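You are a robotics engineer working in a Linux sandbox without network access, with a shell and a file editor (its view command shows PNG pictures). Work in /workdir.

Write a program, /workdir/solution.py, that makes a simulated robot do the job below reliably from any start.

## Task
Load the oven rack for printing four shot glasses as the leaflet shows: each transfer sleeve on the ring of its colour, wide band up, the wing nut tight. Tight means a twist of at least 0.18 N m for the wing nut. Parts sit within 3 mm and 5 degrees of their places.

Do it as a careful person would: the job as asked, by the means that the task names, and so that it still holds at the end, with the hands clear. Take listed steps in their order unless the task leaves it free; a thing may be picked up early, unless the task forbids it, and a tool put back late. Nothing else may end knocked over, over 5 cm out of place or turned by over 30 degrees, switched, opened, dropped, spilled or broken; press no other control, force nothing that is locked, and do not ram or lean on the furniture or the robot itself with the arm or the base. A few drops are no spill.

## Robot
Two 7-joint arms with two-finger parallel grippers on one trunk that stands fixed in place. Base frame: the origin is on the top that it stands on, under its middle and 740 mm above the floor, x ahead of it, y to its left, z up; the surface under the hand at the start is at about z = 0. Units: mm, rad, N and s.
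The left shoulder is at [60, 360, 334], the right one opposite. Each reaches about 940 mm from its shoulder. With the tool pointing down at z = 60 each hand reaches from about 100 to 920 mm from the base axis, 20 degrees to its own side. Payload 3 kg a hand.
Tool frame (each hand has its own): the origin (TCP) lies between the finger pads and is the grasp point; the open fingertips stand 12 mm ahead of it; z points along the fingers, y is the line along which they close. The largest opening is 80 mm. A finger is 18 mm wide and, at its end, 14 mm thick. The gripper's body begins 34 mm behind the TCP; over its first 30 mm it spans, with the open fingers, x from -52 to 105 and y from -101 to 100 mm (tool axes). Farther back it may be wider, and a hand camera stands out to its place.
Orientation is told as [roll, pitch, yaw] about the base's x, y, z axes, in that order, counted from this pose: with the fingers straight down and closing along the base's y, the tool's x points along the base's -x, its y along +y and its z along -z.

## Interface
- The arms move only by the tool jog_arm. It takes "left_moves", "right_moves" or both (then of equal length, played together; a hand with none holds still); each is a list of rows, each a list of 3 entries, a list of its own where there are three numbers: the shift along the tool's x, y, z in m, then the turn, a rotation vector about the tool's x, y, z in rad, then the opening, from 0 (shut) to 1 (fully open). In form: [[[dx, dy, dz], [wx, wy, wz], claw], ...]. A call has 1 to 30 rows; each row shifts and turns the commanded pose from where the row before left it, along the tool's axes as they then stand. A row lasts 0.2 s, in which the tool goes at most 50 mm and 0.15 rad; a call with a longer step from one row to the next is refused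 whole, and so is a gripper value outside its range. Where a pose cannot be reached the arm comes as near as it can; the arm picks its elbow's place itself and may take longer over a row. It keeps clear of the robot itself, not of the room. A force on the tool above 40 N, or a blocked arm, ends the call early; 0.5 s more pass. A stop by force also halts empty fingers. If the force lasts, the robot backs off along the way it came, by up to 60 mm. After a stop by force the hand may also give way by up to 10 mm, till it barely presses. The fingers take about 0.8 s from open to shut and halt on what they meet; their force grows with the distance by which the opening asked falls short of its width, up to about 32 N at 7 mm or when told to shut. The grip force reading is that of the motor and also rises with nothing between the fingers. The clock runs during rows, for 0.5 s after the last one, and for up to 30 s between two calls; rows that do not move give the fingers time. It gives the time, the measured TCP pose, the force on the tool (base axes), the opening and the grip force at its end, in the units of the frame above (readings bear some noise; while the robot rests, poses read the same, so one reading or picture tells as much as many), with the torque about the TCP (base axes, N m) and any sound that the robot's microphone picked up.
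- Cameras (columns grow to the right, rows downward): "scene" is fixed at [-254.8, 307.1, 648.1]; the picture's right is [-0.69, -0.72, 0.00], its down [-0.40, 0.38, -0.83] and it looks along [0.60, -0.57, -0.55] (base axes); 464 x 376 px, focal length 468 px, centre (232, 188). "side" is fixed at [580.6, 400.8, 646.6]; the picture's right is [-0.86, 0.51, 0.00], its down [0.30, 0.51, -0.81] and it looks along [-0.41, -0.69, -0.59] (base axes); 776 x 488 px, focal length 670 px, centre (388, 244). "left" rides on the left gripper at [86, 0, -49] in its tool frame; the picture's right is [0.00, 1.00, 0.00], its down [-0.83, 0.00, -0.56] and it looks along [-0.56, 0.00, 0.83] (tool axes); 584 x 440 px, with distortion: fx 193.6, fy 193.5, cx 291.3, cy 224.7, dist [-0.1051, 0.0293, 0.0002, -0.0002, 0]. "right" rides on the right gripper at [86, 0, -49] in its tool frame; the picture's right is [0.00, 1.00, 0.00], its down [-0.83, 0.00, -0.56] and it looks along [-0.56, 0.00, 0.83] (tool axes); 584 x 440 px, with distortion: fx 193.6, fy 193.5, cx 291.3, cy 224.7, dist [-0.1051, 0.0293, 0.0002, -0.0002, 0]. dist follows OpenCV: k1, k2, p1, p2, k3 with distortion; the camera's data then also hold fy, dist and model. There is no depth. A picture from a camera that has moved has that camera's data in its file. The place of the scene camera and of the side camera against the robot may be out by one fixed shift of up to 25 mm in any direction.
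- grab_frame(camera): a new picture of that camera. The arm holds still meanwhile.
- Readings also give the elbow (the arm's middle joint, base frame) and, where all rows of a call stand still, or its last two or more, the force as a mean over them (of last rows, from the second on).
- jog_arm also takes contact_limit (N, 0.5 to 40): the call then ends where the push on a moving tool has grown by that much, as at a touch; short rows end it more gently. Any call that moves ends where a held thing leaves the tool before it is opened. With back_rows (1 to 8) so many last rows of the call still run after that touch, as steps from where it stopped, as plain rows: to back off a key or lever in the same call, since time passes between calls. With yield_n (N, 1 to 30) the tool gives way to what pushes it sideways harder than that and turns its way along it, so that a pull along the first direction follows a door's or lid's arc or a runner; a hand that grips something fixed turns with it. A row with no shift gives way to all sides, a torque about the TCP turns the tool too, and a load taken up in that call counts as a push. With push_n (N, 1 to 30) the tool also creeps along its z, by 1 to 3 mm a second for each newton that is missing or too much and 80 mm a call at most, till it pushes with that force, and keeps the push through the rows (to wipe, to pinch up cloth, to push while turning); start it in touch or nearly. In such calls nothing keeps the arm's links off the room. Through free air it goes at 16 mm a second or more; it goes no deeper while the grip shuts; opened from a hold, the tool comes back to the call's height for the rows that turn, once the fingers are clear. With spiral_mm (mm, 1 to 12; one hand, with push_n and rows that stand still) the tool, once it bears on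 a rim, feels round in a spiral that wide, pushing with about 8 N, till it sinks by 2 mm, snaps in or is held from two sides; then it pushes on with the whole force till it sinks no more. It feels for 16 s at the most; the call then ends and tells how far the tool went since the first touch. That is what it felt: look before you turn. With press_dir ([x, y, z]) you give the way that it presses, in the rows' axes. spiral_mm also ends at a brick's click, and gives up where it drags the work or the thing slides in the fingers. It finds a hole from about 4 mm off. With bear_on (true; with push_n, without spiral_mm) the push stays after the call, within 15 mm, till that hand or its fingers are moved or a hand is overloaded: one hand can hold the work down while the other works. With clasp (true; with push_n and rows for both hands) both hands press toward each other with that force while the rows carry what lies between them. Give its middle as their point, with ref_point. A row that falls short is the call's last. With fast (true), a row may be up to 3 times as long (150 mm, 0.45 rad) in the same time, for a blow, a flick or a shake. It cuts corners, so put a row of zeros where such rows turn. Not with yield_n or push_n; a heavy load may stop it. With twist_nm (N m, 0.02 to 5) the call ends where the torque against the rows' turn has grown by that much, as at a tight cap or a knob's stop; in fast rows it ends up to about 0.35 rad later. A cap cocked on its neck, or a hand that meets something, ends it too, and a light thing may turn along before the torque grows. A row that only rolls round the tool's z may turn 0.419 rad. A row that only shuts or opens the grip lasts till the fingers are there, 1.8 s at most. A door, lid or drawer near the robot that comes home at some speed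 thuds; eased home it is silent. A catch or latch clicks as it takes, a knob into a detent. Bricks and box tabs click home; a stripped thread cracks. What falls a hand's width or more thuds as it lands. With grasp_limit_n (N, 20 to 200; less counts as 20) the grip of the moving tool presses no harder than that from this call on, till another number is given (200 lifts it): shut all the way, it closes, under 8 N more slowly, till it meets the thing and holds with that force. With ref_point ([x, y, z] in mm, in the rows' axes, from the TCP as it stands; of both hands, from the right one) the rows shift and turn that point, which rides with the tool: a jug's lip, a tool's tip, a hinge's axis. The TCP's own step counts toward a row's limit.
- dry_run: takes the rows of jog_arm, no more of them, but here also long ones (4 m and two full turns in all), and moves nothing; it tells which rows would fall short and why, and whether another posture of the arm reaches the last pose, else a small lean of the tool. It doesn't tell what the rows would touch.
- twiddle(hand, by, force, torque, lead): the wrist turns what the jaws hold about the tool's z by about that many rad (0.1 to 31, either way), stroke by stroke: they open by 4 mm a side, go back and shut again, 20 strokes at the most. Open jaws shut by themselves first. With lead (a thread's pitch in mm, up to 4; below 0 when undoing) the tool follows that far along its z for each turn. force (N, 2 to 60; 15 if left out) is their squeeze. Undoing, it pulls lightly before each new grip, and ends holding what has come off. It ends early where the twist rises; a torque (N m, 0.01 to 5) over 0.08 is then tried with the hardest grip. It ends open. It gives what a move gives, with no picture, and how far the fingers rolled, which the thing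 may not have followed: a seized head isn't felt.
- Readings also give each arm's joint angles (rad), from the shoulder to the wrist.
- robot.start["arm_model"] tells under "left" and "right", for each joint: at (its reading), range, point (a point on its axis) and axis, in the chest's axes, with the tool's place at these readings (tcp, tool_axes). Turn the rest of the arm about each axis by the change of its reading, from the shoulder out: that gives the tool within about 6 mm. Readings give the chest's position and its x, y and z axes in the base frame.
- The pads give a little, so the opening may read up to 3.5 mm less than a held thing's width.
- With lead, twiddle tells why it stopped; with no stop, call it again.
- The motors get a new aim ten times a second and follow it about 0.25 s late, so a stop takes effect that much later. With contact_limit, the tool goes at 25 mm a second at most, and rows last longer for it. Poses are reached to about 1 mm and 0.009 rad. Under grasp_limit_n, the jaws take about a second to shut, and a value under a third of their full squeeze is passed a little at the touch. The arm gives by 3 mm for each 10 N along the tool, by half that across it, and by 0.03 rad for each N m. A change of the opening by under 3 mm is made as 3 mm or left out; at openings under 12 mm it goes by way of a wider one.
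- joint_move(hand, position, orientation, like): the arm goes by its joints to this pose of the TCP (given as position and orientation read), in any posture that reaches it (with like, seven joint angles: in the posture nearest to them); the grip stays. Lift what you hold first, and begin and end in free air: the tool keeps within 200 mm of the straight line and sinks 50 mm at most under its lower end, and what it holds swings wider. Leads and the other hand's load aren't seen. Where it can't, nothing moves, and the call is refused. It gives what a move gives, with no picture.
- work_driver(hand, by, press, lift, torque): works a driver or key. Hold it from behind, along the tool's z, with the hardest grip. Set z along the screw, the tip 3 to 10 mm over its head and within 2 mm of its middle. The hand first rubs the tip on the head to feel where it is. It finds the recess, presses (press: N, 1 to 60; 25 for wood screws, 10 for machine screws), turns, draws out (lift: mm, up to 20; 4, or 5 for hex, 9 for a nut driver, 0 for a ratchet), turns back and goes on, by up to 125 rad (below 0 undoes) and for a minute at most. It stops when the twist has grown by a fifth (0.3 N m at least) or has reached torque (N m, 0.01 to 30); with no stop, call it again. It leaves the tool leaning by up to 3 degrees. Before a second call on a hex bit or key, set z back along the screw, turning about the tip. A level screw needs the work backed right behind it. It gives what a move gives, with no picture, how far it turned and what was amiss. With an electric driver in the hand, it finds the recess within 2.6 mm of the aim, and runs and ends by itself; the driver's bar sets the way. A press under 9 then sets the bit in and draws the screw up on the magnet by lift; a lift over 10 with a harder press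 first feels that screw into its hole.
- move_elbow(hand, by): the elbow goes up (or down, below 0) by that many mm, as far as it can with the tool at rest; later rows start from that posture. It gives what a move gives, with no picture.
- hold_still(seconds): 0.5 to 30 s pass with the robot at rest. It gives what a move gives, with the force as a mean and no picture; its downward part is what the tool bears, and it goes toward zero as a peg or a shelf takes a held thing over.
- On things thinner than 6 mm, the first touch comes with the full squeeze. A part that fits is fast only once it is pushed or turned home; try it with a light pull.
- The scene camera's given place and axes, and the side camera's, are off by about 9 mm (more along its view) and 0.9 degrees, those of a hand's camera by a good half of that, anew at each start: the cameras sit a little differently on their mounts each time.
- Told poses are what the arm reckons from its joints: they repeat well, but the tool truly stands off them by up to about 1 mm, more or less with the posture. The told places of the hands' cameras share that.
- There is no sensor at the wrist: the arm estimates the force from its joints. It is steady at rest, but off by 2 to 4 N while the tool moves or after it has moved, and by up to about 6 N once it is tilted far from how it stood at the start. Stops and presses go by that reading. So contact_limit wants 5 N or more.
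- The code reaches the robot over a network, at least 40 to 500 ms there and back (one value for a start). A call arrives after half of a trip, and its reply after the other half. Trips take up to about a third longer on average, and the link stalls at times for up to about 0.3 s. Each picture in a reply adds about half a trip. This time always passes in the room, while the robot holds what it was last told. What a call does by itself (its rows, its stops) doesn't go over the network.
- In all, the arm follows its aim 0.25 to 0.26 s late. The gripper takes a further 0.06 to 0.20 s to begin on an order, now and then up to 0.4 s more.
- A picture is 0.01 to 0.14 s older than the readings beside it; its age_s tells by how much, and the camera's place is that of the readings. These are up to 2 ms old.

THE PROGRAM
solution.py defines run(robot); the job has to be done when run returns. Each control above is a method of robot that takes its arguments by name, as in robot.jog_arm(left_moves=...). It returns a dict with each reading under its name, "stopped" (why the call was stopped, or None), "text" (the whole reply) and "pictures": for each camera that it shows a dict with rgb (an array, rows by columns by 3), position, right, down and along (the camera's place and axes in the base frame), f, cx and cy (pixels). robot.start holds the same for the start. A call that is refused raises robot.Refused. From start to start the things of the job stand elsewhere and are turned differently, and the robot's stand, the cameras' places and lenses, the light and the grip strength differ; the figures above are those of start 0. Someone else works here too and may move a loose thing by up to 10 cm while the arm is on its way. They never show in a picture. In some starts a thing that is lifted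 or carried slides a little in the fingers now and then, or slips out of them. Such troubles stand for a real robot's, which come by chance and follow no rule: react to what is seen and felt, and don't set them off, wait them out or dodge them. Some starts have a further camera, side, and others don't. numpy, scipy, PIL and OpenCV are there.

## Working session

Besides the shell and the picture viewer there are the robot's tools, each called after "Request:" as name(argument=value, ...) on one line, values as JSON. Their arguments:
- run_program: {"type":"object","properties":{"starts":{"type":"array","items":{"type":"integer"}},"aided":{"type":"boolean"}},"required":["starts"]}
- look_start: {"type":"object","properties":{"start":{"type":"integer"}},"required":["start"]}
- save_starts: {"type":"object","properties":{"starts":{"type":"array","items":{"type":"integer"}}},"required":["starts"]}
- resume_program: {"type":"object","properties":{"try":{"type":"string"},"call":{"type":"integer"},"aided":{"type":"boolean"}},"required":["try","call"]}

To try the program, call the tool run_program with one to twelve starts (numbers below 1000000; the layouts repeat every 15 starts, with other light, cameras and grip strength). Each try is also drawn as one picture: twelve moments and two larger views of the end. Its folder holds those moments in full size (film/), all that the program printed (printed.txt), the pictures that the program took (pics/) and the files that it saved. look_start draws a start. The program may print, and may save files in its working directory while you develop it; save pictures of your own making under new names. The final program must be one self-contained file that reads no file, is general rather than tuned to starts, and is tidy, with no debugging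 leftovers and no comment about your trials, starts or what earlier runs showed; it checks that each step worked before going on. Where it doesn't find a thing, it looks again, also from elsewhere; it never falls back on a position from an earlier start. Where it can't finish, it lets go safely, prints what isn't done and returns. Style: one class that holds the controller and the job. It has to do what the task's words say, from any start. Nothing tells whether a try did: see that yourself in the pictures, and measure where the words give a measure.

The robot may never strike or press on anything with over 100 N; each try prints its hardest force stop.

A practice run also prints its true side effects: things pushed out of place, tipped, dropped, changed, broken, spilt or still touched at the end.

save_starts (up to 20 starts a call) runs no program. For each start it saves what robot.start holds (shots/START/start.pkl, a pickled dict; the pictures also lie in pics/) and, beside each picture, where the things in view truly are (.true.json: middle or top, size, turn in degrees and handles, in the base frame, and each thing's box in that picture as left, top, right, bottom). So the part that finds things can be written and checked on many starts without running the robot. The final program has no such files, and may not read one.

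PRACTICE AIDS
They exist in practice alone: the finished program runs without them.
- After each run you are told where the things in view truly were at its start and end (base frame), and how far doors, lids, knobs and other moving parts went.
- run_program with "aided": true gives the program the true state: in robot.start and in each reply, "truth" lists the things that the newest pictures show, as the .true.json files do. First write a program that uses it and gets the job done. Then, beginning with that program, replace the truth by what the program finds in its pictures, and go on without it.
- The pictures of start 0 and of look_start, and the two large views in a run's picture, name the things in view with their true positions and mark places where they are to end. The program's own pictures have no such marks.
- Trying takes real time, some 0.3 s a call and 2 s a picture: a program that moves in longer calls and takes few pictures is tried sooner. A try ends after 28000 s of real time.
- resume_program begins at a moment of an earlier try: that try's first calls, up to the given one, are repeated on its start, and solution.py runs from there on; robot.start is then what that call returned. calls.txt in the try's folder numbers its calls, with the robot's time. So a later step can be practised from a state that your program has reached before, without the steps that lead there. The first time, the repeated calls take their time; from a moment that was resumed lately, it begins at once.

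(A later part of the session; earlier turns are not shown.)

```bash
cd /workdir && ls && wc -l src/* && ls runs | tail -20 && grep -n "leant on\|hardest press" runs/031_start14/trace.txt | cut -c1-300 | head
```

```text
dev
pics
runs
shots
solution.py
src
src_020
src_025
src_027
src_029
start0
tmp
   99 src/a_head.py
  159 src/b_math.py
  270 src/b_see.py
   13 src/c_init.py
  222 src/c_see.py
  240 src/d_move.py
  413 src/e_job.py
    4 src/f_tail.py
 1420 total
027_start22
027_start23
028_start16
028_start17
028_start20
028_start24
029_start18
029_start20
029_start22
030_start0
030_start10
030_start12
030_start5
030_start6
030_start8
031_start11
031_start12
031_start14
031_start2
031_start9
732:      #350 jog_a r t629 [349.9, -582.4, 135.6] [0, 7, 129] F [-0.4, 0.3, 0.3] Tz -0.03 w 40.6 6.6 {'contact_limit': 8} STOP stopped in row 6 (right hand): the arm was blocked (forearm on something outside); the commanded pose is now the measured one {'the right forearm leant on something, up to 
733:      #351 jog_a r t631 [349.6, -581.9, 135.7] [0, 7, 129] F [-0.2, 0.1, 0.7] Tz -0.07 w 63.5 0.0   {'the right forearm leant on something, up to 9 N': '', 'hardest press of base, trunk or arm so far': '109 N'}
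734:      #352 jog_a r t632 [349.3, -580.2, 137.4] [0, 7, 128] F [0.3, 0.8, 1.1] Tz -0.13 w 63.5 0.1  STOP stopped in row 2 (right hand): the arm was blocked; the commanded pose is now the measured one {'the right forearm leant on something, up to 25 N': '', 'hardest press of base, trunk or arm so f
736:      #353 joint r t633 [477.3, -548.0, 147.8] [4, 30, -179] F [1.4, 0.9, 0.5] Tz -0.16 w 63.5 0.0 q [-1.2, 0.2, 0.9, 2.5, 2.1, -0.1, 0.6]   {'hardest press of base, trunk or arm so far': '109 N'}
737:      #354 joint r t636 [411.6, -430.3, 394.4] [0, 5, 0] F [0.9, 0.7, -0.4] Tz -0.09 w 63.5 0.1 q [-1.1, -0.8, 0.7, 2.4, 0.4, 1.5, -0.6]   {'hardest press of base, trunk or arm so far': '109 N'}
740:      #356 joint r t638 [349.0, -340.4, 389.7] [0, 8, 0] F [0.8, -0.1, 0.3] Tz -0.05 w 63.5 0.1 q [-0.6, -0.9, 0.5, 2.6, 0.4, 1.6, -0.3]   {'hardest press of base, trunk or arm so far': '109 N'}
742:      #358 joint r t639 [411.7, -250.5, 393.9] [-1, 5, 0] F [0.1, 0.2, 0.7] Tz -0.08 w 63.5 0.0 q [-0.6, -0.7, 0.7, 2.4, 0.4, 1.5, -0.1]   {'hardest press of base, trunk or arm so far': '109 N'}
744:      #360 joint r t641 [366.3, -110.0, 387.0] [-1, 10, 0] F [1.7, 0.9, 0.5] Tz -0.06 w 63.5 0.1 q [-0.5, -0.7, 0.9, 2.3, 0.6, 1.6, 0.2]   {'hardest press of base, trunk or arm so far': '109 N'}
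746:      #362 joint r t642 [269.1, -127.1, 330.8] [0, 34, 50] F [-0.6, 2.1, 0.2] Tz 0.12 w 63.5 0.0 q [-0.1, -0.5, 0.9, 2.4, 0.2, 1.7, -0.3]   {'hardest press of base, trunk or arm so far': '109 N'}
748:      #364 joint r t645 [333.5, -289.5, 331.3] [0, 34, 0] F [-1.4, 1.6, 0.5] Tz -0.13 w 63.5 0.0 q [-0.5, -0.5, 0.6, 2.5, 0.3, 1.7, -0.1]   {'hardest press of base, trunk or arm so far': '109 N'}
```

```bash
cd /workdir && grep -l "leant on\|hardest press" runs/*/trace.txt; cat dev/tr.py; cat dev/hook.py
```

```text
runs/017_start5/trace.txt
runs/018_start10/trace.txt
runs/018_start13/trace.txt
runs/027_start19/trace.txt
runs/029_start22/trace.txt
runs/031_start12/trace.txt
runs/031_start14/trace.txt
runs/031_start2/trace.txt
runs/031_start9/trace.txt
import sys,re
# compact view of a trace: tr.py run [from-call] [to-call] [all]
f=sys.argv[1]; a=int(sys.argv[2]) if len(sys.argv)>2 else 0; b=int(sys.argv[3]) if len(sys.argv)>3 else 9999; full='all' in sys.argv
n=0
for l in open('/workdir/runs/%s/trace.txt'%f):
    m=re.match(r'\s*#(\d+)',l)
    if m: n=int(m.group(1))
    if not a<=n<=b: continue
    if not full:
        if m and 'STOP' not in l: continue
        if re.match(r'\s*(< (sight|aim|release|transfer|load_next|plan_transfer)|> (fetch|release|insert))',l) and 'False' not in l and 'None' not in l.split('=')[-1][:6]: continue
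        if 'load_next' in l or 'TRUTH' in l and 'box' in l: continue
    l=re.sub(r'\s+',' ',l).replace('[ ','[').replace(' ]',']').replace('stopped in row','row').replace('the force on the tool changed by as much as was','contact').replace('[view] [6 4 2.50 1.50] ','')
    if 'refit' in l and not full: l=re.sub(r'< refit <.*?> .*?=','refit',l)
    print(l[:170])


# ---------- development hook ----------
import pickle, time, builtins, traceback, copy as _copy
np.set_printoptions(precision=2, suppress=True, linewidth=240)
_T = open('trace.txt', 'w')
def say(*a): builtins.print(*a, file=_T, flush=True)
def _brief(o):
    if isinstance(o, SimpleNamespace):
        if hasattr(o, 'rgb'): return 'view'
        if hasattr(o, 'name'): return '<%s%s %s y%.0f%s%s%s>' % (o.name, ':' + o.colour if getattr(o, 'colour', 0) else '', o.foot, np.degrees(o.yaw), ' tilt%.1f' % np.degrees(np.arccos(min(o.axes[2, 2], 1))) if o.axes[2, 2] < .99999 else '', ' q%.2f' % o.quality if hasattr(o, 'quality') else '', ' @' + o.seat if o.seat else '')
        return '{' + ' '.join('%s=%s' % (k, _brief(v)) for k, v in vars(o).items() if k not in ('q',)) + '}'
    if isinstance(o, (list, tuple)): return '[' + ' '.join(map(_brief, o)) + ']' if len(o) < 6 else '[%d]' % len(o)
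    if isinstance(o, np.ndarray): return str(o) if o.size < 10 and o.ndim < 2 else 'arr%s' % (o.shape,)
    if isinstance(o, (float, np.floating)): return '%.2f' % o
    return str(o)
class Rec:
    def __init__(s, r): s.r = r; s.Refused = r.Refused; s.start = r.start; s.n = 0; s.log = []; s.last = 'right'; s.seen = {}; s.truth = []; s.sounds = []
    def __getattr__(s, name):
        def f(**k):
            try: o = getattr(s.r, name)(**k)
            except s.r.Refused as e:
                say('      REFUSED', name, k.get('position'), str(e)[:160]); raise
            s.n += 1
            if name == 'grab_frame':
                c = s.ctl; s.truth = o.get('truth') or []
                s.log.append(dict(n=s.n, picture=o['pictures'][k['camera']], now={a: b for a, b in c.now.items() if a != 'pictures'}, truth=s.truth, stack=list(STACK),
                                  state=_copy.deepcopy({a: b for a, b in vars(c).items() if a not in ('robot', 'now')})))
                say('      #%d pic [%d]' % (s.n, len(s.log) - 1))
                for t in [t for t in s.truth if 'yaw' in t and 'tilt' in t]:
                    old = s.seen.setdefault(t['name'], [])
                    if not any(length(np.subtract(t['centre'], p[0])) < 1.8 and abs(t['tilt'] - p[1]) < 2 for p in old):
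                        if len(s.log) > 8: say('        TRUTH', t['name'], t['centre'], 'yaw', t['yaw'], 'tilt', t['tilt'], t['foot_top_z'])
                        old.append((t['centre'], t['tilt']))
            else:
                if name == 'dry_run': say('      dry', o.get('text')); return o
                h = k.get('hand') or ('left' if 'left_moves' in k else 'right' if 'right_moves' in k else s.last); s.last = h
                ex = {a: b for a, b in k.items() if a not in ('left_moves', 'right_moves', 'hand', 'position', 'orientation', 'like')}
                more = {a: b for a, b in o.items() if not a.startswith(('left', 'right', 'chest', 'stop')) and a not in ('t', 'stopped', 'text', 'pictures', 'truth')}
                say('      #%d %s %s t%.0f' % (s.n, name[:5], h[0], o['t']), o[h + '_position'], np.degrees(o[h + '_orientation']).round().astype(int).tolist(), 'F', o[h + '_force'], 'Tz', o[h + '_wrist_torque'][2], 'w', o[h + '_width'], o[h + '_finger_force'],
                    *(['q', np.round(o[h + '_joint angles'], 1).tolist()] if 'like' in k else []), ex or '', ('STOP ' + str(o['stopped'])[:150]) if o['stopped'] else '', more or '')
            return o
        return f
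STACK = []
def _wrap(name, fn):
    def g(self, *a, **k):
        if name in LOUD: say('%s> %s %s' % (' ' * len(STACK), name, ' '.join(map(_brief, a))))
        STACK.append(name); t = time.time()
        try: r = fn(self, *a, **k)
        finally: STACK.pop()
        if not (name == 'refit' and ('survey' in STACK or 'unchanged' in STACK)): say('%s< %s %s = %s%s' % (' ' * len(STACK), name, '' if name in LOUD else ' '.join(map(_brief, a)), _brief(r), ' (%.0fs)' % (time.time() - t) if time.time() - t > 3 else ''))
        return r
    return g
MUTE = set('topness reading other_arm load roll pose joints jog line grip on_rack posts room_gap arm_ease postures strokes travel_ease route swing travel look blockers off_rack missing seats move_rack goal run has_slid carry_to hangs held_pose'.split())
LOUD = set('plan_next plan_clearing withdraw survey transfer fetch insert deliver tighten shift_rack relay set_down inspect'.split())
for _n, _f in list(vars(RackLoader).items()):
    if callable(_f) and not _n.startswith('_') and _n not in MUTE: setattr(RackLoader, _n, _wrap(_n, _f))
RESUME = None
def run(robot):
    rec = Rec(robot); x = rec.ctl = RackLoader(rec); t = time.time()
    try:
        if RESUME:
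            import base64; vars(x).update(pickle.loads(base64.b64decode(RESUME[0]))); rec.n = RESUME[1]; exec(RESUME[2], dict(globals(), x=x, rec=rec))
        else: x.run()
    except Exception: say(traceback.format_exc()); raise
    finally:
        say('END real %.0f s, robot %.0f s, %d calls, %d pics' % (time.time() - t, x.now['t'], rec.n, len(rec.log)))
        pickle.dump(rec.log, open('log.pkl', 'wb')); pickle.dump({a: b for a, b in vars(x).items() if a not in ('robot', 'now')}, open('state.pkl', 'wb'))
```

```bash
cd /workdir && cat src/a_head.py src/b_math.py src/c_init.py src/d_move.py src/f_tail.py
```

```text
"""Loads the oven rack: glasses, transfer sleeves, wraps, hold-down cross, wing nut.

Lengths are in mm, angles in rad, places in the base frame.
"""
from copy import copy
from types import SimpleNamespace

import cv2
import numpy as np
from scipy.spatial import cKDTree
from scipy.spatial.transform import Rotation

# The right arm. The left one is its mirror image in y, at the same joint angles.
SIDE = {'right': 1., 'left': -1.}
OTHER = {'right': 'left', 'left': 'right'}
SHOULDER = np.array([60., -360., 334.])
UPPER_ARM = np.array([82.5, 0., 316.])
FOREARM = np.array([-82.5, 0., 384.])
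WRIST_TO_TCP = np.array([-88., 0., 207.])
JOINT_LOW = np.array([-2.862, -1.728, -2.862, .105, -2.862, -.576, -3.648])
JOINT_HIGH = np.array([2.862, 1.728, 2.862, 3.037, 2.862, 3.124, 2.077])
PARKED = np.array([0., -.6, 0., 2., 0., 2.2, 0.])
AWAY = np.array([.15, -.7, 0., 1.5, 0., 2., 0.])
DOWN = np.diag([-1., 1., -1.])
UP = np.array([0., 0., 1.])

# Each link as runs of balls in its own frame: first ball, last ball (x, y, z, radius), count.
LINKS = [np.vstack([np.linspace(*run) for run in link]) for link in (
    [((0, 0, -320, 72), (0, 0, -215, 58), 4), ((-80, 0, -300, 75), (-30, 0, -260, 62), 2)],
    [((0, 0, -190, 56), (0, 0, -110, 56), 3), ((0, -20, -75, 56), (0, -72, 0, 57), 4),
     ((0, -40, 0, 56), (0, 0, 0, 56), 2)],
    [((0, 0, 190, 56), (0, 0, 110, 56), 3), ((0, 20, 75, 56), (0, 72, 0, 57), 4)],
    [((0, 0, 235, 56), (82.5, 56, 316, 56), 4)],
    [((0, -56, 0, 56), (0, -10, 0, 56), 2), ((-30, -35, 30, 56), (-82.5, 0, 120, 56), 4)],
    [((0, 0, -240, 56), (0, 20, -195, 50), 2), ((0, 55, -160, 40), (0, 88, -60, 36), 4),
     ((0, 80, 0, 50), (0, 55, 0, 50), 2)],
    [((0, 0, 0, 50), (-88, 0, 0, 50), 4), ((-88, 0, -52, 46), (-88, 0, 25, 46), 3)],
    [((0, 0, -130, 46), (0, -60, -122, 25), 2), ((0, -72, -85, 31), (0, 75, -85, 31), 6),
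     ((0, -77, -60, 25), (0, 77, -60, 25), 7), ((-37, 0, -62, 19), (-30, 0, -75, 24), 2),
     ((50, 0, -80, 10), (88, 0, -60, 20), 2)])]
PALM = np.vstack([np.linspace((x, -92, -42, 8.5), (x, 92, -42, 8.5), 13) for x in (-10, 10)]
                 + [np.linspace((-47, -12, -48, 6), (-47, 12, -48, 6), 3)])
FINGER = np.array([(-4, 7, 6, 7), (4, 7, 6, 7), (0, 8, -5, 9), (0, 14, -17, 10), (0, 17, -29, 10)], float)
MAST = np.vstack([np.linspace((0, 0, 90, 40), (-150, 0, 790, 45), 14), [(0, 0, 30, 60), (55, 0, 105, 40), (-145, 0, 920, 90)]])
# The hand and the arm's stand with the margins by which the robot keeps them apart.
HAND_ZONE = np.vstack([np.linspace((0, -75, -51, 49), (0, 75, -51, 49), 7), np.linspace((0, -47, -6, 39), (0, 47, -6, 39), 3)])
STAND_ZONE = np.vstack([np.linspace((73, -360, 70, 70), (73, -360, 110, 70), 3), np.linspace((60, -360, 180, 51), (60, -360, 334, 51), 6)])
PADS = np.array([0., 0., 5.])
EYE = np.array([86., 0., -49.])
YAWS = np.arange(48) * np.pi / 24
NO_BALLS = np.zeros((0, 4))

# The rack in its own frame.
PLATE, PLATE_HALF, RING_RADIUS, PEG_TOP, ROD_TOP = 8., 85., 36.8, 38., 118.
PEGS = {'blue': (43., 43.), 'green': (43., -43.), 'orange': (-43., 43.), 'pink': (-43., -43.)}
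ROD_HOLD, RACK_PLAY = 106., 40.
NUT_SEAT, TIGHT = 104., .34

# Seeing: the part of the picture above the gripper's body, the searched area, and chroma by colour.
FRAME = np.array([584., 408.])
AREA, CELL = (-20., 700., -760., 80.), 1.5
TINTS = {'blue': (-.48, .48), 'green': (-.67, -.25), 'orange': (.58, -.42), 'pink': (.72, .38), 'brass': (.25, -.8)}

# Places of the hand camera (x, y, z) with the hand's yaw and pitch in degrees; those for the rack count from it.
HIGH_STATIONS = [(330, -430, 450, 0, 5), (270, -340, 450, 0, 8), (330, -250, 450, 0, 5), (290, -110, 450, 0, 10),
                 (240, -160, 420, 50, 34), (290, -290, 420, 0, 34), (390, -370, 420, 0, 32), (280, -450, 420, -35, 34)]
RACK_STATIONS = [(30, -40, 260, -45, 40), (90, 0, 250, 0, 52), (10, 0, 230, 0, 30), (30, 50, 260, 55, 40)]
SPARE_STATIONS = [(230, -480, 300, 0, 34), (390, -480, 300, 0, 34), (420, -340, 300, 0, 34), (400, -200, 300, 0, 34),
                  (230, -170, 300, 45, 34)]
END_STATIONS = [(150, 210), (190, 310), (-150, 210), (-190, 310)]
# Posts that stand in for what has not been looked at yet, and for what lies beyond the searched area.
BEYOND = np.array([(230, 250, 170, 100), (450, 250, 170, 100), (720, 200, 130, 290), (720, 400, 130, 290)], float)
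UNSEEN = np.array([(x, y, 50, 110 if x < 600 else 290) for x in range(180, 720, 90) for y in range(-640, 100, 90)], float)


def sort(height, radius, hold, opening, width, entry, seat, **more):
    """A sort of part. hold: the pads' height on it; entry, release, seat: heights of its foot on the rack."""
    usual = dict(aside=0., squeeze=0., release=seat, fold=len(YAWS), soft=False)
    return SimpleNamespace(height=height, radius=radius, hold=hold, opening=opening, width=width,
                           entry=entry, seat=seat, **{**usual, **more})


SORTS = {
    'glass': sort(80., 19., 70., 54., 37.3, PEG_TOP, PLATE),
    'sleeve': sort(74., 20.5, 66., 56., 41., 88., PLATE, squeeze=39.5, soft=True),
    'wrap': sort(64., 26., 58., 18., 6.3, 88., PLATE, aside=24., release=46., soft=True),
    'cross': sort(16., 13., 16., 40., 25., ROD_TOP, 88., fold=4),
    'nut': sort(22., 9., 11., 34., 17., ROD_TOP, 111., fold=2)}

# Holds, the best first. On a standing part: the tool's pitch against it, in degrees. On a part that lies on its side:
# the pads' share of its height, and that pitch. There a wrap is taken across, not by its wall.
PITCHES = (34, 42, 26, 50, 15, 58, 0, 66, 76, 86, -10, -20)
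LYING_HOLDS = ((.8, 68), (.8, 78), (.8, -50), (.8, -56), (.8, 88), (.65, -48), (.6, 80),
               (.5, 105), (.5, -75), (.2, 105), (.2, -90), (.2, 124), (.2, -105))
ACROSS = dict(aside=0., opening=68., width=36., squeeze=36.)


class Unfinished(Exception):
    """The job cannot go on."""


def turn(axis, angle):
    """Rotation matrices about the x (0), y (1) or z (2) axis."""
    angle = np.asarray(angle, float)
    i, j = (axis + 1) % 3, (axis + 2) % 3
    matrix = np.zeros(angle.shape + (3, 3))
    matrix[..., axis, axis] = 1
    matrix[..., i, i] = matrix[..., j, j] = np.cos(angle)
    matrix[..., j, i] = np.sin(angle)
    matrix[..., i, j] = -np.sin(angle)
    return matrix


def attitude(yaw, pitch):
    """Tool axes that close level; a positive pitch brings the hand camera over the TCP."""
    return turn(2, yaw) @ turn(1, pitch) @ DOWN


def apply(matrix, vector):
    return (matrix @ np.asarray(vector, float)[..., None])[..., 0]


def inverse(matrix):
    return np.swapaxes(matrix, -1, -2)


def fold(angle, period=2 * np.pi):
    return (angle + period / 2) % period - period / 2


def length(vector):
    return np.linalg.norm(vector, axis=-1)


def link_frames(q):
    """Axes and origin of the right arm's stand, six links and tool."""
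    axes = [np.broadcast_to(np.eye(3), q.shape[:-1] + (3, 3))]
    for joint in range(7):
        axes.append(axes[-1] @ turn(2 - joint % 2, q[..., joint]))
    shoulder = np.broadcast_to(SHOULDER, q.shape[:-1] + (3,))
    elbow = shoulder + apply(axes[3], UPPER_ARM)
    wrist = elbow + apply(axes[4], FOREARM)
    tcp = wrist + apply(axes[6], WRIST_TO_TCP)
    return list(zip(axes, [shoulder] * 4 + [elbow, wrist, wrist, tcp]))


def tool_pose(hand, q):
    mirror = np.diag([1, SIDE[hand], 1])
    axes, tcp = link_frames(q)[7]
    return tcp @ mirror, mirror @ axes @ mirror


def joint_angles(hand, tcp, axes, q7, wrist_branch, shoulder_branch):
    """Closed-form inverse kinematics; also the distance to the nearest joint limit (-1: no solution)."""
    mirror = np.diag([1, SIDE[hand], 1])
    axes6 = mirror @ axes @ mirror @ turn(2, -q7)
    span = tcp @ mirror - apply(axes6, WRIST_TO_TCP) - SHOULDER
    upper, fore = length(UPPER_ARM), length(FOREARM)
    bend = ((span ** 2).sum(-1) - upper ** 2 - fore ** 2) / (2 * upper * fore)
    q4 = np.arccos(np.clip(bend, -1, 1)) + np.arccos(UPPER_ARM[2] / upper) + np.arccos(FOREARM[2] / fore)
    span4, span6 = apply(turn(1, -q4), UPPER_ARM) + FOREARM, apply(inverse(axes6), span)
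    tip = span4[..., 2] / np.hypot(span6[..., 0], span6[..., 2])
    q6 = np.arctan2(-span6[..., 0], span6[..., 2]) + wrist_branch * np.arccos(np.clip(tip, -1, 1))
    q6 = fold(q6 - 1.3) + 1.3
    span5 = apply(turn(1, q6), span6)
    q5 = fold(np.arctan2(span4[..., 1], span4[..., 0]) - np.arctan2(span5[..., 1], span5[..., 0]))
    axes3 = axes6 @ turn(1, -q6) @ turn(2, -q5) @ turn(1, -q4)
    q1 = np.arctan2(shoulder_branch * axes3[..., 1, 2], shoulder_branch * axes3[..., 0, 2])
    q2 = shoulder_branch * np.arccos(np.clip(axes3[..., 2, 2], -1, 1))
    q3 = np.arctan2(shoulder_branch * axes3[..., 2, 1], -shoulder_branch * axes3[..., 2, 0])
    q = np.stack(np.broadcast_arrays(q1, q2, q3, q4, q5, q6, q7), -1)
    slack = np.minimum(q - JOINT_LOW, JOINT_HIGH - q).min(-1)
    return q, np.where((abs(bend) < 1) & (abs(tip) < 1), slack, -1)


def placed(balls, axes, origin):
    centres = balls[..., :3] @ inverse(axes) + origin[..., None, :]
    return np.concatenate([centres, np.broadcast_to(balls[..., 3:], centres.shape[:-1] + (1,))], -1)


def arm_balls(hand, q):
    return [placed(balls, *frame) * [1, SIDE[hand], 1, 1] for balls, frame in zip(LINKS, link_frames(q))]


def hand_balls(hand, opening):
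    finger = FINGER + [0, opening / 2, 0, 0]
    return np.vstack([LINKS[7] * [1, SIDE[hand], 1, 1], PALM, finger, finger * [1, -1, 1, 1]])


def ball_gap(first, second):
    """The least distance between two sets of balls."""
    a, b = first[..., :3], second[..., :3]
    square = (a * a).sum(-1)[..., :, None] + (b * b).sum(-1)[..., None, :] - 2 * a @ inverse(b)
    return (np.sqrt(np.maximum(square, 0)) - first[..., :, None, 3] - second[..., None, :, 3]).min((-1, -2))


def post_gap(balls, posts):
    """The least distance between balls and upright posts (x, y, radius, top)."""
    balls, posts = balls.astype(np.float32), posts.astype(np.float32)
    beside = np.hypot(balls[..., None, 0] - posts[:, 0], balls[..., None, 1] - posts[:, 1]) - posts[:, 2]
    above = balls[..., None, 2] - posts[:, 3]
    gap = np.hypot(np.maximum(beside, 0), np.maximum(above, 0)) + np.minimum(np.maximum(beside, above), 0)
    return (gap.min(-1, initial=1e3) - balls[..., 3]).min(-1)


def heading(yaw):
    return np.stack([np.cos(yaw), np.sin(yaw), np.zeros_like(yaw)], -1)


def part_balls(name):
    """A part as balls in its own frame, which has its origin at the foot."""
    if name == 'cross':
        return np.array([(0, 0, 6, 14)] + [(*heading(arm * np.pi / 2)[:2] * reach, 1, 9)
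                                           for arm in range(4) for reach in (22, 36, 50, 64)])
    if name == 'nut':
        return np.array([(-14, 0, 14, 8), (0, 0, 9, 10), (14, 0, 14, 8)], float)
    height, radius = SORTS[name].height, SORTS[name].radius
    return np.linspace((0, 0, .6 * radius, radius), (0, 0, height - radius, radius), 4)


def balls_of(part):
    return placed(part_balls(part.name), part.axes, part.foot)


def thing(name, foot, yaw=0., lean=0., colour=False, seat=None):
    """A part or the rack. lean: a quarter turn if it lies on its side; seat: the ring or rod that it sits on."""
    return SimpleNamespace(name=name, foot=np.array(foot, float), yaw=yaw, lean=lean, axes=turn(2, yaw) @ turn(1, lean),
                           colour=colour, seat=seat)


def lying(name, middle, yaw, colour=False):
    """A round part on its side on the table, with its top toward the yaw."""
    sort = SORTS[name]
    return thing(name, np.array([*middle[:2], sort.radius]) - heading(yaw) * sort.height / 2, yaw, np.pi / 2, colour)


def end_for_end(part):
    """A round part in the same place, the other way round."""
    return thing(part.name, 2 * middle_of(part) - part.foot, part.yaw + np.pi, np.pi - part.lean, part.colour)


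def middle_of(part):
    return part.foot + part.axes[:, 2] * SORTS[part.name].height / 2


def holds(part):
    """The ways to hold a part, the best first: how it is gripped, at which pitch, and by which wall."""
    sort = SORTS[part.name]
    grips = [(sort, pitch) for pitch in PITCHES]
    if part.lean:
        grips = [(SimpleNamespace(**{**vars(sort), **(ACROSS if sort.aside else {}), 'hold': share * sort.height}), pitch)
                 for share, pitch in LYING_HOLDS]
    return [SimpleNamespace(sort=grip, pitch=np.radians(pitch), side=side, rank=rank)
            for rank, (grip, pitch) in enumerate(grips) for side in ((1, -1) if grip.aside else (0,))]


def put(item, foot, axes):
    item.foot, item.axes, item.yaw = foot, axes, np.arctan2(-axes[0, 1], axes[1, 1])


class RackLoader:
    """The controller and the job. One hand works at a time."""

    def __init__(self, robot):
        self.robot, self.now = robot, robot.start
        self.hand, self.held = 'right', None
        self.opening = {hand: 80. for hand in SIDE}
        self.mount = {hand: np.zeros(6) for hand in SIDE}
        self.random = np.random.default_rng(0)
        self.rack, self.parts, self.clutter, self.wall = None, [], UNSEEN, -570.
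        self.shifted, self.ground, self.mishaps, self.leeway = np.zeros(2), np.zeros((0, 2)), [], 0.

    # ---- readings and plain moves ----

    def reading(self, name):
        return np.array(self.now[f'{self.hand}_{name}'])

    def pose(self):
        return self.reading('position'), Rotation.from_euler('xyz', self.reading('orientation')).as_matrix() @ DOWN

    def other_arm(self):
        """The resting arm and the camera mast as balls."""
        hand = OTHER[self.hand]
        return np.vstack(arm_balls(hand, np.array(self.now[hand + '_joint angles'])) + [MAST])

    def load(self):
        """The held part as balls in the tool's frame."""
        return balls_of(self.held) if self.held else NO_BALLS

    def jog(self, rows, **options):
        """Plays rows of (shift in mm, turn); False if the call was stopped."""
        claw = min(self.opening[self.hand] / 80, 1.)
        rows = [[(np.asarray(shift) / 1000).tolist(), np.asarray(spin, float).tolist(), claw] for shift, spin in rows]
        self.now = self.robot.jog_arm(**{self.hand + '_moves': rows}, **options)
        return not self.now['stopped']

    def line(self, tcp, axes=None, step=20., **options):
        """Moves the TCP straight to a pose; False if the move was stopped."""
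        start, start_axes = self.pose()
        spin = np.zeros(3) if axes is None else Rotation.from_matrix(start_axes.T @ axes).as_rotvec()
        count = int(np.clip(np.ceil(max(length(tcp - start) / step, length(spin) / .12)), 1, 30))
        steps = [start_axes @ Rotation.from_rotvec(spin * row / count).as_matrix() for row in range(count)]
        return self.jog([((tcp - start) @ at / count, spin / count) for at in steps], **options)

    def roll(self, angle, speed=.39, **options):
        """Rolls the tool about its own axis; gives the angle that it made."""
        before, count = self.reading('joint angles')[6], int(abs(angle) / speed) + 1
        self.jog([(np.zeros(3), UP * angle / count)] * count, **options)
        return SIDE[self.hand] * (self.reading('joint angles')[6] - before)

    def grip(self, opening, **options):
        """Drives the fingers to an opening and returns the width that they reach."""
        self.opening[self.hand] = opening
        self.jog([(np.zeros(3), np.zeros(3))], **options)
        return self.reading('width')

    # ---- planning ----

    def on_rack(self, x, y, z):
        return self.rack.foot + turn(2, self.rack.yaw) @ (x, y, z)

    def posts(self, *left_out):
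        """All that stands on the table, as upright posts."""
        if self.rack is None:
            return self.clutter
        posts = [(*self.on_rack(0, 0, 0)[:2], 6, ROD_TOP)]
        posts += [(*self.on_rack(*peg, 0)[:2], 15.5, PEG_TOP) for peg in PEGS.values()]
        posts += [(*self.on_rack(x, y, 0)[:2], 20, PLATE) for x in np.linspace(-68, 68, 7) for y in (-68, 68)]
        posts += [(*self.on_rack(x, y, 0)[:2], 20, PLATE) for y in np.linspace(-45, 45, 5) for x in (-68, 68)]
        for part in self.parts:
            if not any(part is other for other in left_out):
                balls = balls_of(part)
                posts += [(x, y, radius, z + (radius if z > 2 else 4)) for x, y, z, radius in balls]
        return np.vstack([posts, self.clutter, BEYOND])

    def room_gap(self, balls, posts):
        near = posts[posts[:, 3] > (balls[..., 2] - balls[..., 3]).min() - 40]
        bounds = np.minimum.reduce([AREA[1] + 25 - balls[..., 0], balls[..., 1] - self.wall, balls[..., 2] + 8])
        return np.minimum((bounds - balls[..., 3]).min(-1), post_gap(balls, near)) + self.leeway

    def arm_ease(self, q, posts):
        """How well the links keep off the robot and the room: 1 is ample, 0 touches."""
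        links = arm_balls(self.hand, q)
        robot = np.minimum(ball_gap(np.concatenate(links[:3], -2), np.concatenate(links[5:], -2)),
                           ball_gap(np.concatenate(links[3:], -2), self.other_arm()))
        elbow = self.room_gap(np.concatenate(links[2:5], -2), posts)
        wrist = self.room_gap(np.concatenate(links[5:7], -2), posts)
        return np.minimum.reduce([(robot - 12) / 20, (elbow - 30) / 40, (wrist - 5) / 25])

    def postures(self, points, axes, opening, posts, sweep=0.):
        """For each tool attitude, the ease of a stroke through its points, and the posture at the first.

        sweep: a roll about the tool's z that has to be possible at the last point.
        """
        points = points.transpose(1, 0, 2)
        reach = length(posts[:, :2] - points[0, :, :2].mean(0)) - posts[:, 2]
        fine = np.concatenate([points[:1]] + [np.linspace(a, b, 4)[1:] for a, b in zip(points, points[1:])])
        hand_ease = self.room_gap(placed(hand_balls(self.hand, opening), axes, fine), posts[reach < 260]).min(0) / 8
        hand_ease = np.minimum(hand_ease, ball_gap(placed(HAND_ZONE, axes, fine), STAND_ZONE).min(0) / 12 - .2)
        ease, best = np.full(len(axes), -1.), np.zeros((len(axes), 7))
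        rolls = np.arange(JOINT_LOW[6] + .05, JOINT_HIGH[6], .12)
        branches = [grid.ravel() for grid in np.meshgrid(rolls, [1, -1], [1, -1])]
        for index in np.nonzero(hand_ease > 0)[0]:
            q, slack = joint_angles(self.hand, points[:, index, None], axes[index], *branches)
            swing = abs(np.diff(q, axis=0)).max((0, 2), initial=0)
            if sweep:
                rolled = q[-1] + np.linspace(0, SIDE[self.hand] * sweep, 9)[:, None, None] * np.eye(7)[6]
                q = np.concatenate([q, rolled])
                slack = np.concatenate([slack, np.minimum(rolled - JOINT_LOW, JOINT_HIGH - rolled).min(-1)])
            valid = (slack.min(0) > .02) & (swing < .8) & (abs(q[0, :, 0]) < 2.2)
            if valid.any():
                q, slack = q[:, valid], slack[:, valid]
                each = np.minimum(slack / .15, self.arm_ease(q, posts[reach < 400])).min(0)
                each = np.minimum(each, min(hand_ease[index], 1.4)) - .04 * length(q[0] - self.reading('joint angles'))
                each = np.minimum(each, each * .4 ** sum(length(q[0] - mishap) < .4 for mishap in self.mishaps))
                ease[index], best[index] = each.max(), q[0, each.argmax()]
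        return ease, best

    def strokes(self, part, hold, posts):
        """The best way in to a part's place for each tool yaw: its ease, and the posture and the part's foot at the hover."""
        sort, yaws, pitch = hold.sort, part.yaw + YAWS, hold.pitch
        if part.lean:
            yaws, pitch = np.array([part.yaw + np.pi * (pitch > 0)]), pitch - np.sign(pitch) * part.lean
        heights = (max(105, 165 - sort.hold * np.cos(part.lean)), part.foot[2] + 25, part.foot[2])
        if part.seat:
            heights = (max(105, sort.entry + 30), sort.entry + 8, sort.release)
        axes = attitude(yaws, pitch)
        to_tcp = sort.hold * part.axes[:, 2] + hold.side * sort.aside * axes[..., 1] - apply(axes, PADS)
        around = posts[length(posts[:, :2] - part.foot[:2]) > 8]
        load = placed(part_balls(part.name), part.axes, np.zeros(3))
        ways = [SimpleNamespace(yaw=yaw, pitch=pitch, ease=-9.) for yaw in yaws]
        for out in (40, 0, 80):
            feet = np.tile([[*part.foot[:2], z] for z in heights], (len(yaws), 1, 1))
            feet[:, 0] += out * heading(yaws)
            eases, postures = self.postures(feet + to_tcp[:, None], axes, sort.opening, around)
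            gaps = post_gap(placed(load, np.eye(3), np.linspace(feet[:, 1], feet[:, 0], 6)), around)
            eases[gaps.min(0) < np.minimum(gaps[0] - 1, 8)] = -1
            for way, ease, q, hover in zip(ways, eases, postures, feet[:, 0]):
                if ease > way.ease + .1:
                    way.ease, way.q, way.hover = ease, q, hover
            if sum(way.ease > .8 for way in ways) > len(ways) / 7:
                break
        return ways

    def plan_transfer(self, part, goal, *left_out):
        """One hold that suits both the part's place and the goal, with the ways in to both; or None."""
        posts, best, fits = self.posts(part, *left_out), None, True
        if part.name not in ROUND:
            fits = abs(fold(YAWS[:, None] - YAWS, 2 * np.pi / SORTS[part.name].fold)) < .01
        if part.name == 'nut':
            fits = (abs(fold(YAWS[:, None], np.pi)) < .53) & (fits | bool(goal.seat))
        for hold in holds(part):
            if best and best.worth > .58 - .03 * hold.rank and hold.rank > best.rank:
                break
            picks = self.strokes(part, hold, posts)
            if max(way.ease for way in picks) <= 0:
                continue
            places = self.strokes(goal, hold, posts)
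            pick, place = np.meshgrid(*([way.ease for way in ways] for ways in (picks, places)), indexing='ij')
            both = np.where(fits, np.minimum(pick, place) + .05 * (pick + place), -9)
            i, j = np.unravel_index(both.argmax(), both.shape)
            hold.pick, hold.place, hold.ease = picks[i], places[j], min(pick[i, j], place[i, j])
            hold.worth = hold.ease - .03 * hold.rank
            if hold.ease > 0 and (best is None or hold.worth > best.worth):
                best = hold
        return best

    def plan_rack_shift(self):
        """A nearby free place for the rack at which the arms reach all of it well."""
        loose = [balls_of(part) for part in self.parts if not part.seat]
        discs = np.vstack([balls[:, [0, 1, 3]] for balls in loose] + [self.clutter[:, :3]])
        pegs = np.array([self.on_rack(*peg, 0)[:2] for peg in PEGS.values()]) - self.rack.foot[:2]

        def gaps(xy):
            beyond = abs((discs[:, :2] - xy) @ turn(2, self.rack.yaw)[:2, :2]) - PLATE_HALF
            return length(np.maximum(beyond, 0)) - discs[:, 2]

        def worth(xy):
            left_arm = np.linspace(SHOULDER[:2] * (1, -1), xy, 80)
            return (min(length(xy + pegs - SHOULDER[:2]).min(), 175) + min(length(left_arm - SHOULDER[:2]).min(), 205)
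                    - 2 * max(length(xy - left_arm[0]) - 790, 0) - .2 * length(xy - self.rack.foot[:2]))

        here, least = self.rack.foot[:2], np.minimum(gaps(self.rack.foot[:2]) - .5, 6)
        grid = np.mgrid[-RACK_PLAY:RACK_PLAY + 1:4, -RACK_PLAY:RACK_PLAY + 1:4].reshape(2, -1).T
        places = [xy for xy in here - self.shifted + grid[length(grid) <= RACK_PLAY]
                  if all((gaps(at) > least).all() for at in np.linspace(here, xy, 4))]
        best = max(places + [here], key=worth)
        return best if worth(best) > worth(here) + 6 else None

    def travel_ease(self, q, posts):
        """The ease of the arm, of the hand with its load, of their height and of the hand's tilt."""
        balls = np.vstack([hand_balls(self.hand, self.opening[self.hand]), self.load()])
        tcp, axes = tool_pose(self.hand, q)
        balls = placed(balls, axes, tcp)
        height = (balls[..., 2] - balls[..., 3]).min(-1)
        return np.stack([self.arm_ease(q, posts), self.room_gap(balls, posts) / 25,
                         (height - 70) / 50, (-axes[..., 2, 2] - .2) * 4], -1)

    def route(self, goal, posts):
        """A few joint-space corners that lead to the goal posture, or None."""
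        start = self.reading('joint angles')
        floors = self.travel_ease(np.array([start, goal]), posts) - .15

        def free(a, b):
            q = np.linspace(a, b, int(length(b - a) / .04) + 2)
            least = np.minimum(*(np.minimum(floor + length(q - end)[:, None], .8) for floor, end in zip(floors, (start, goal))))
            return all((self.travel_ease(q[::step], posts) >= least[::step]).all() for step in (-5, 1))

        if free(start, goal):
            return [goal]
        trees = [[[start]], [[goal]]]
        for attempt in range(1500):
            grown, met = trees[attempt % 2], trees[1 - attempt % 2]
            aim = start + (goal - start) * self.random.random() + self.random.normal(0, .3 + attempt / 600, 7)
            aim = np.clip(aim, JOINT_LOW + .1, JOINT_HIGH - .1)
            branch = min(grown, key=lambda way: length(way[-1] - aim))
            aim = branch[-1] + (aim - branch[-1]) * min(1, .7 / length(aim - branch[-1]))
            if not free(branch[-1], aim):
                continue
            grown.append(branch + [aim])
            facing = min(met, key=lambda way: length(way[-1] - aim))
            if free(aim, facing[-1]):
                way = (grown[-1] + facing[::-1])[::1 - 2 * (attempt % 2)]
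                corners, at = [], 0
                while at < len(way) - 1:
                    at = next(to for to in range(len(way) - 1, at, -1) if to == at + 1 or free(way[at], way[to]))
                    corners.append(way[at])
                return corners
        return None

    def swing(self, goal, depth=0):
        """One straight move in joint space, in halves if the robot will not make it whole."""
        tcp, axes = tool_pose(self.hand, goal)
        try:
            self.now = self.robot.joint_move(hand=self.hand, position=tcp.tolist(), like=goal.tolist(),
                                             orientation=Rotation.from_matrix(axes @ DOWN).as_euler('xyz').tolist())
        except self.robot.Refused:
            middle = (self.reading('joint angles') + goal) / 2
            return depth < 2 and self.swing(middle, depth + 1) and self.swing(goal, depth + 1)
        return not self.now['stopped']

    def travel(self, goal):
        """Takes the arm, with what it holds, to a posture around all that is known."""
        for _ in range(3):
            corners = self.route(goal, self.posts())
            before = self.now
            if corners is not None and all(self.swing(corner) for corner in corners):
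                return True
            if self.now is not before and self.now['stopped']:
                break
        return False


def run(robot):
    RackLoader(robot).run()
```

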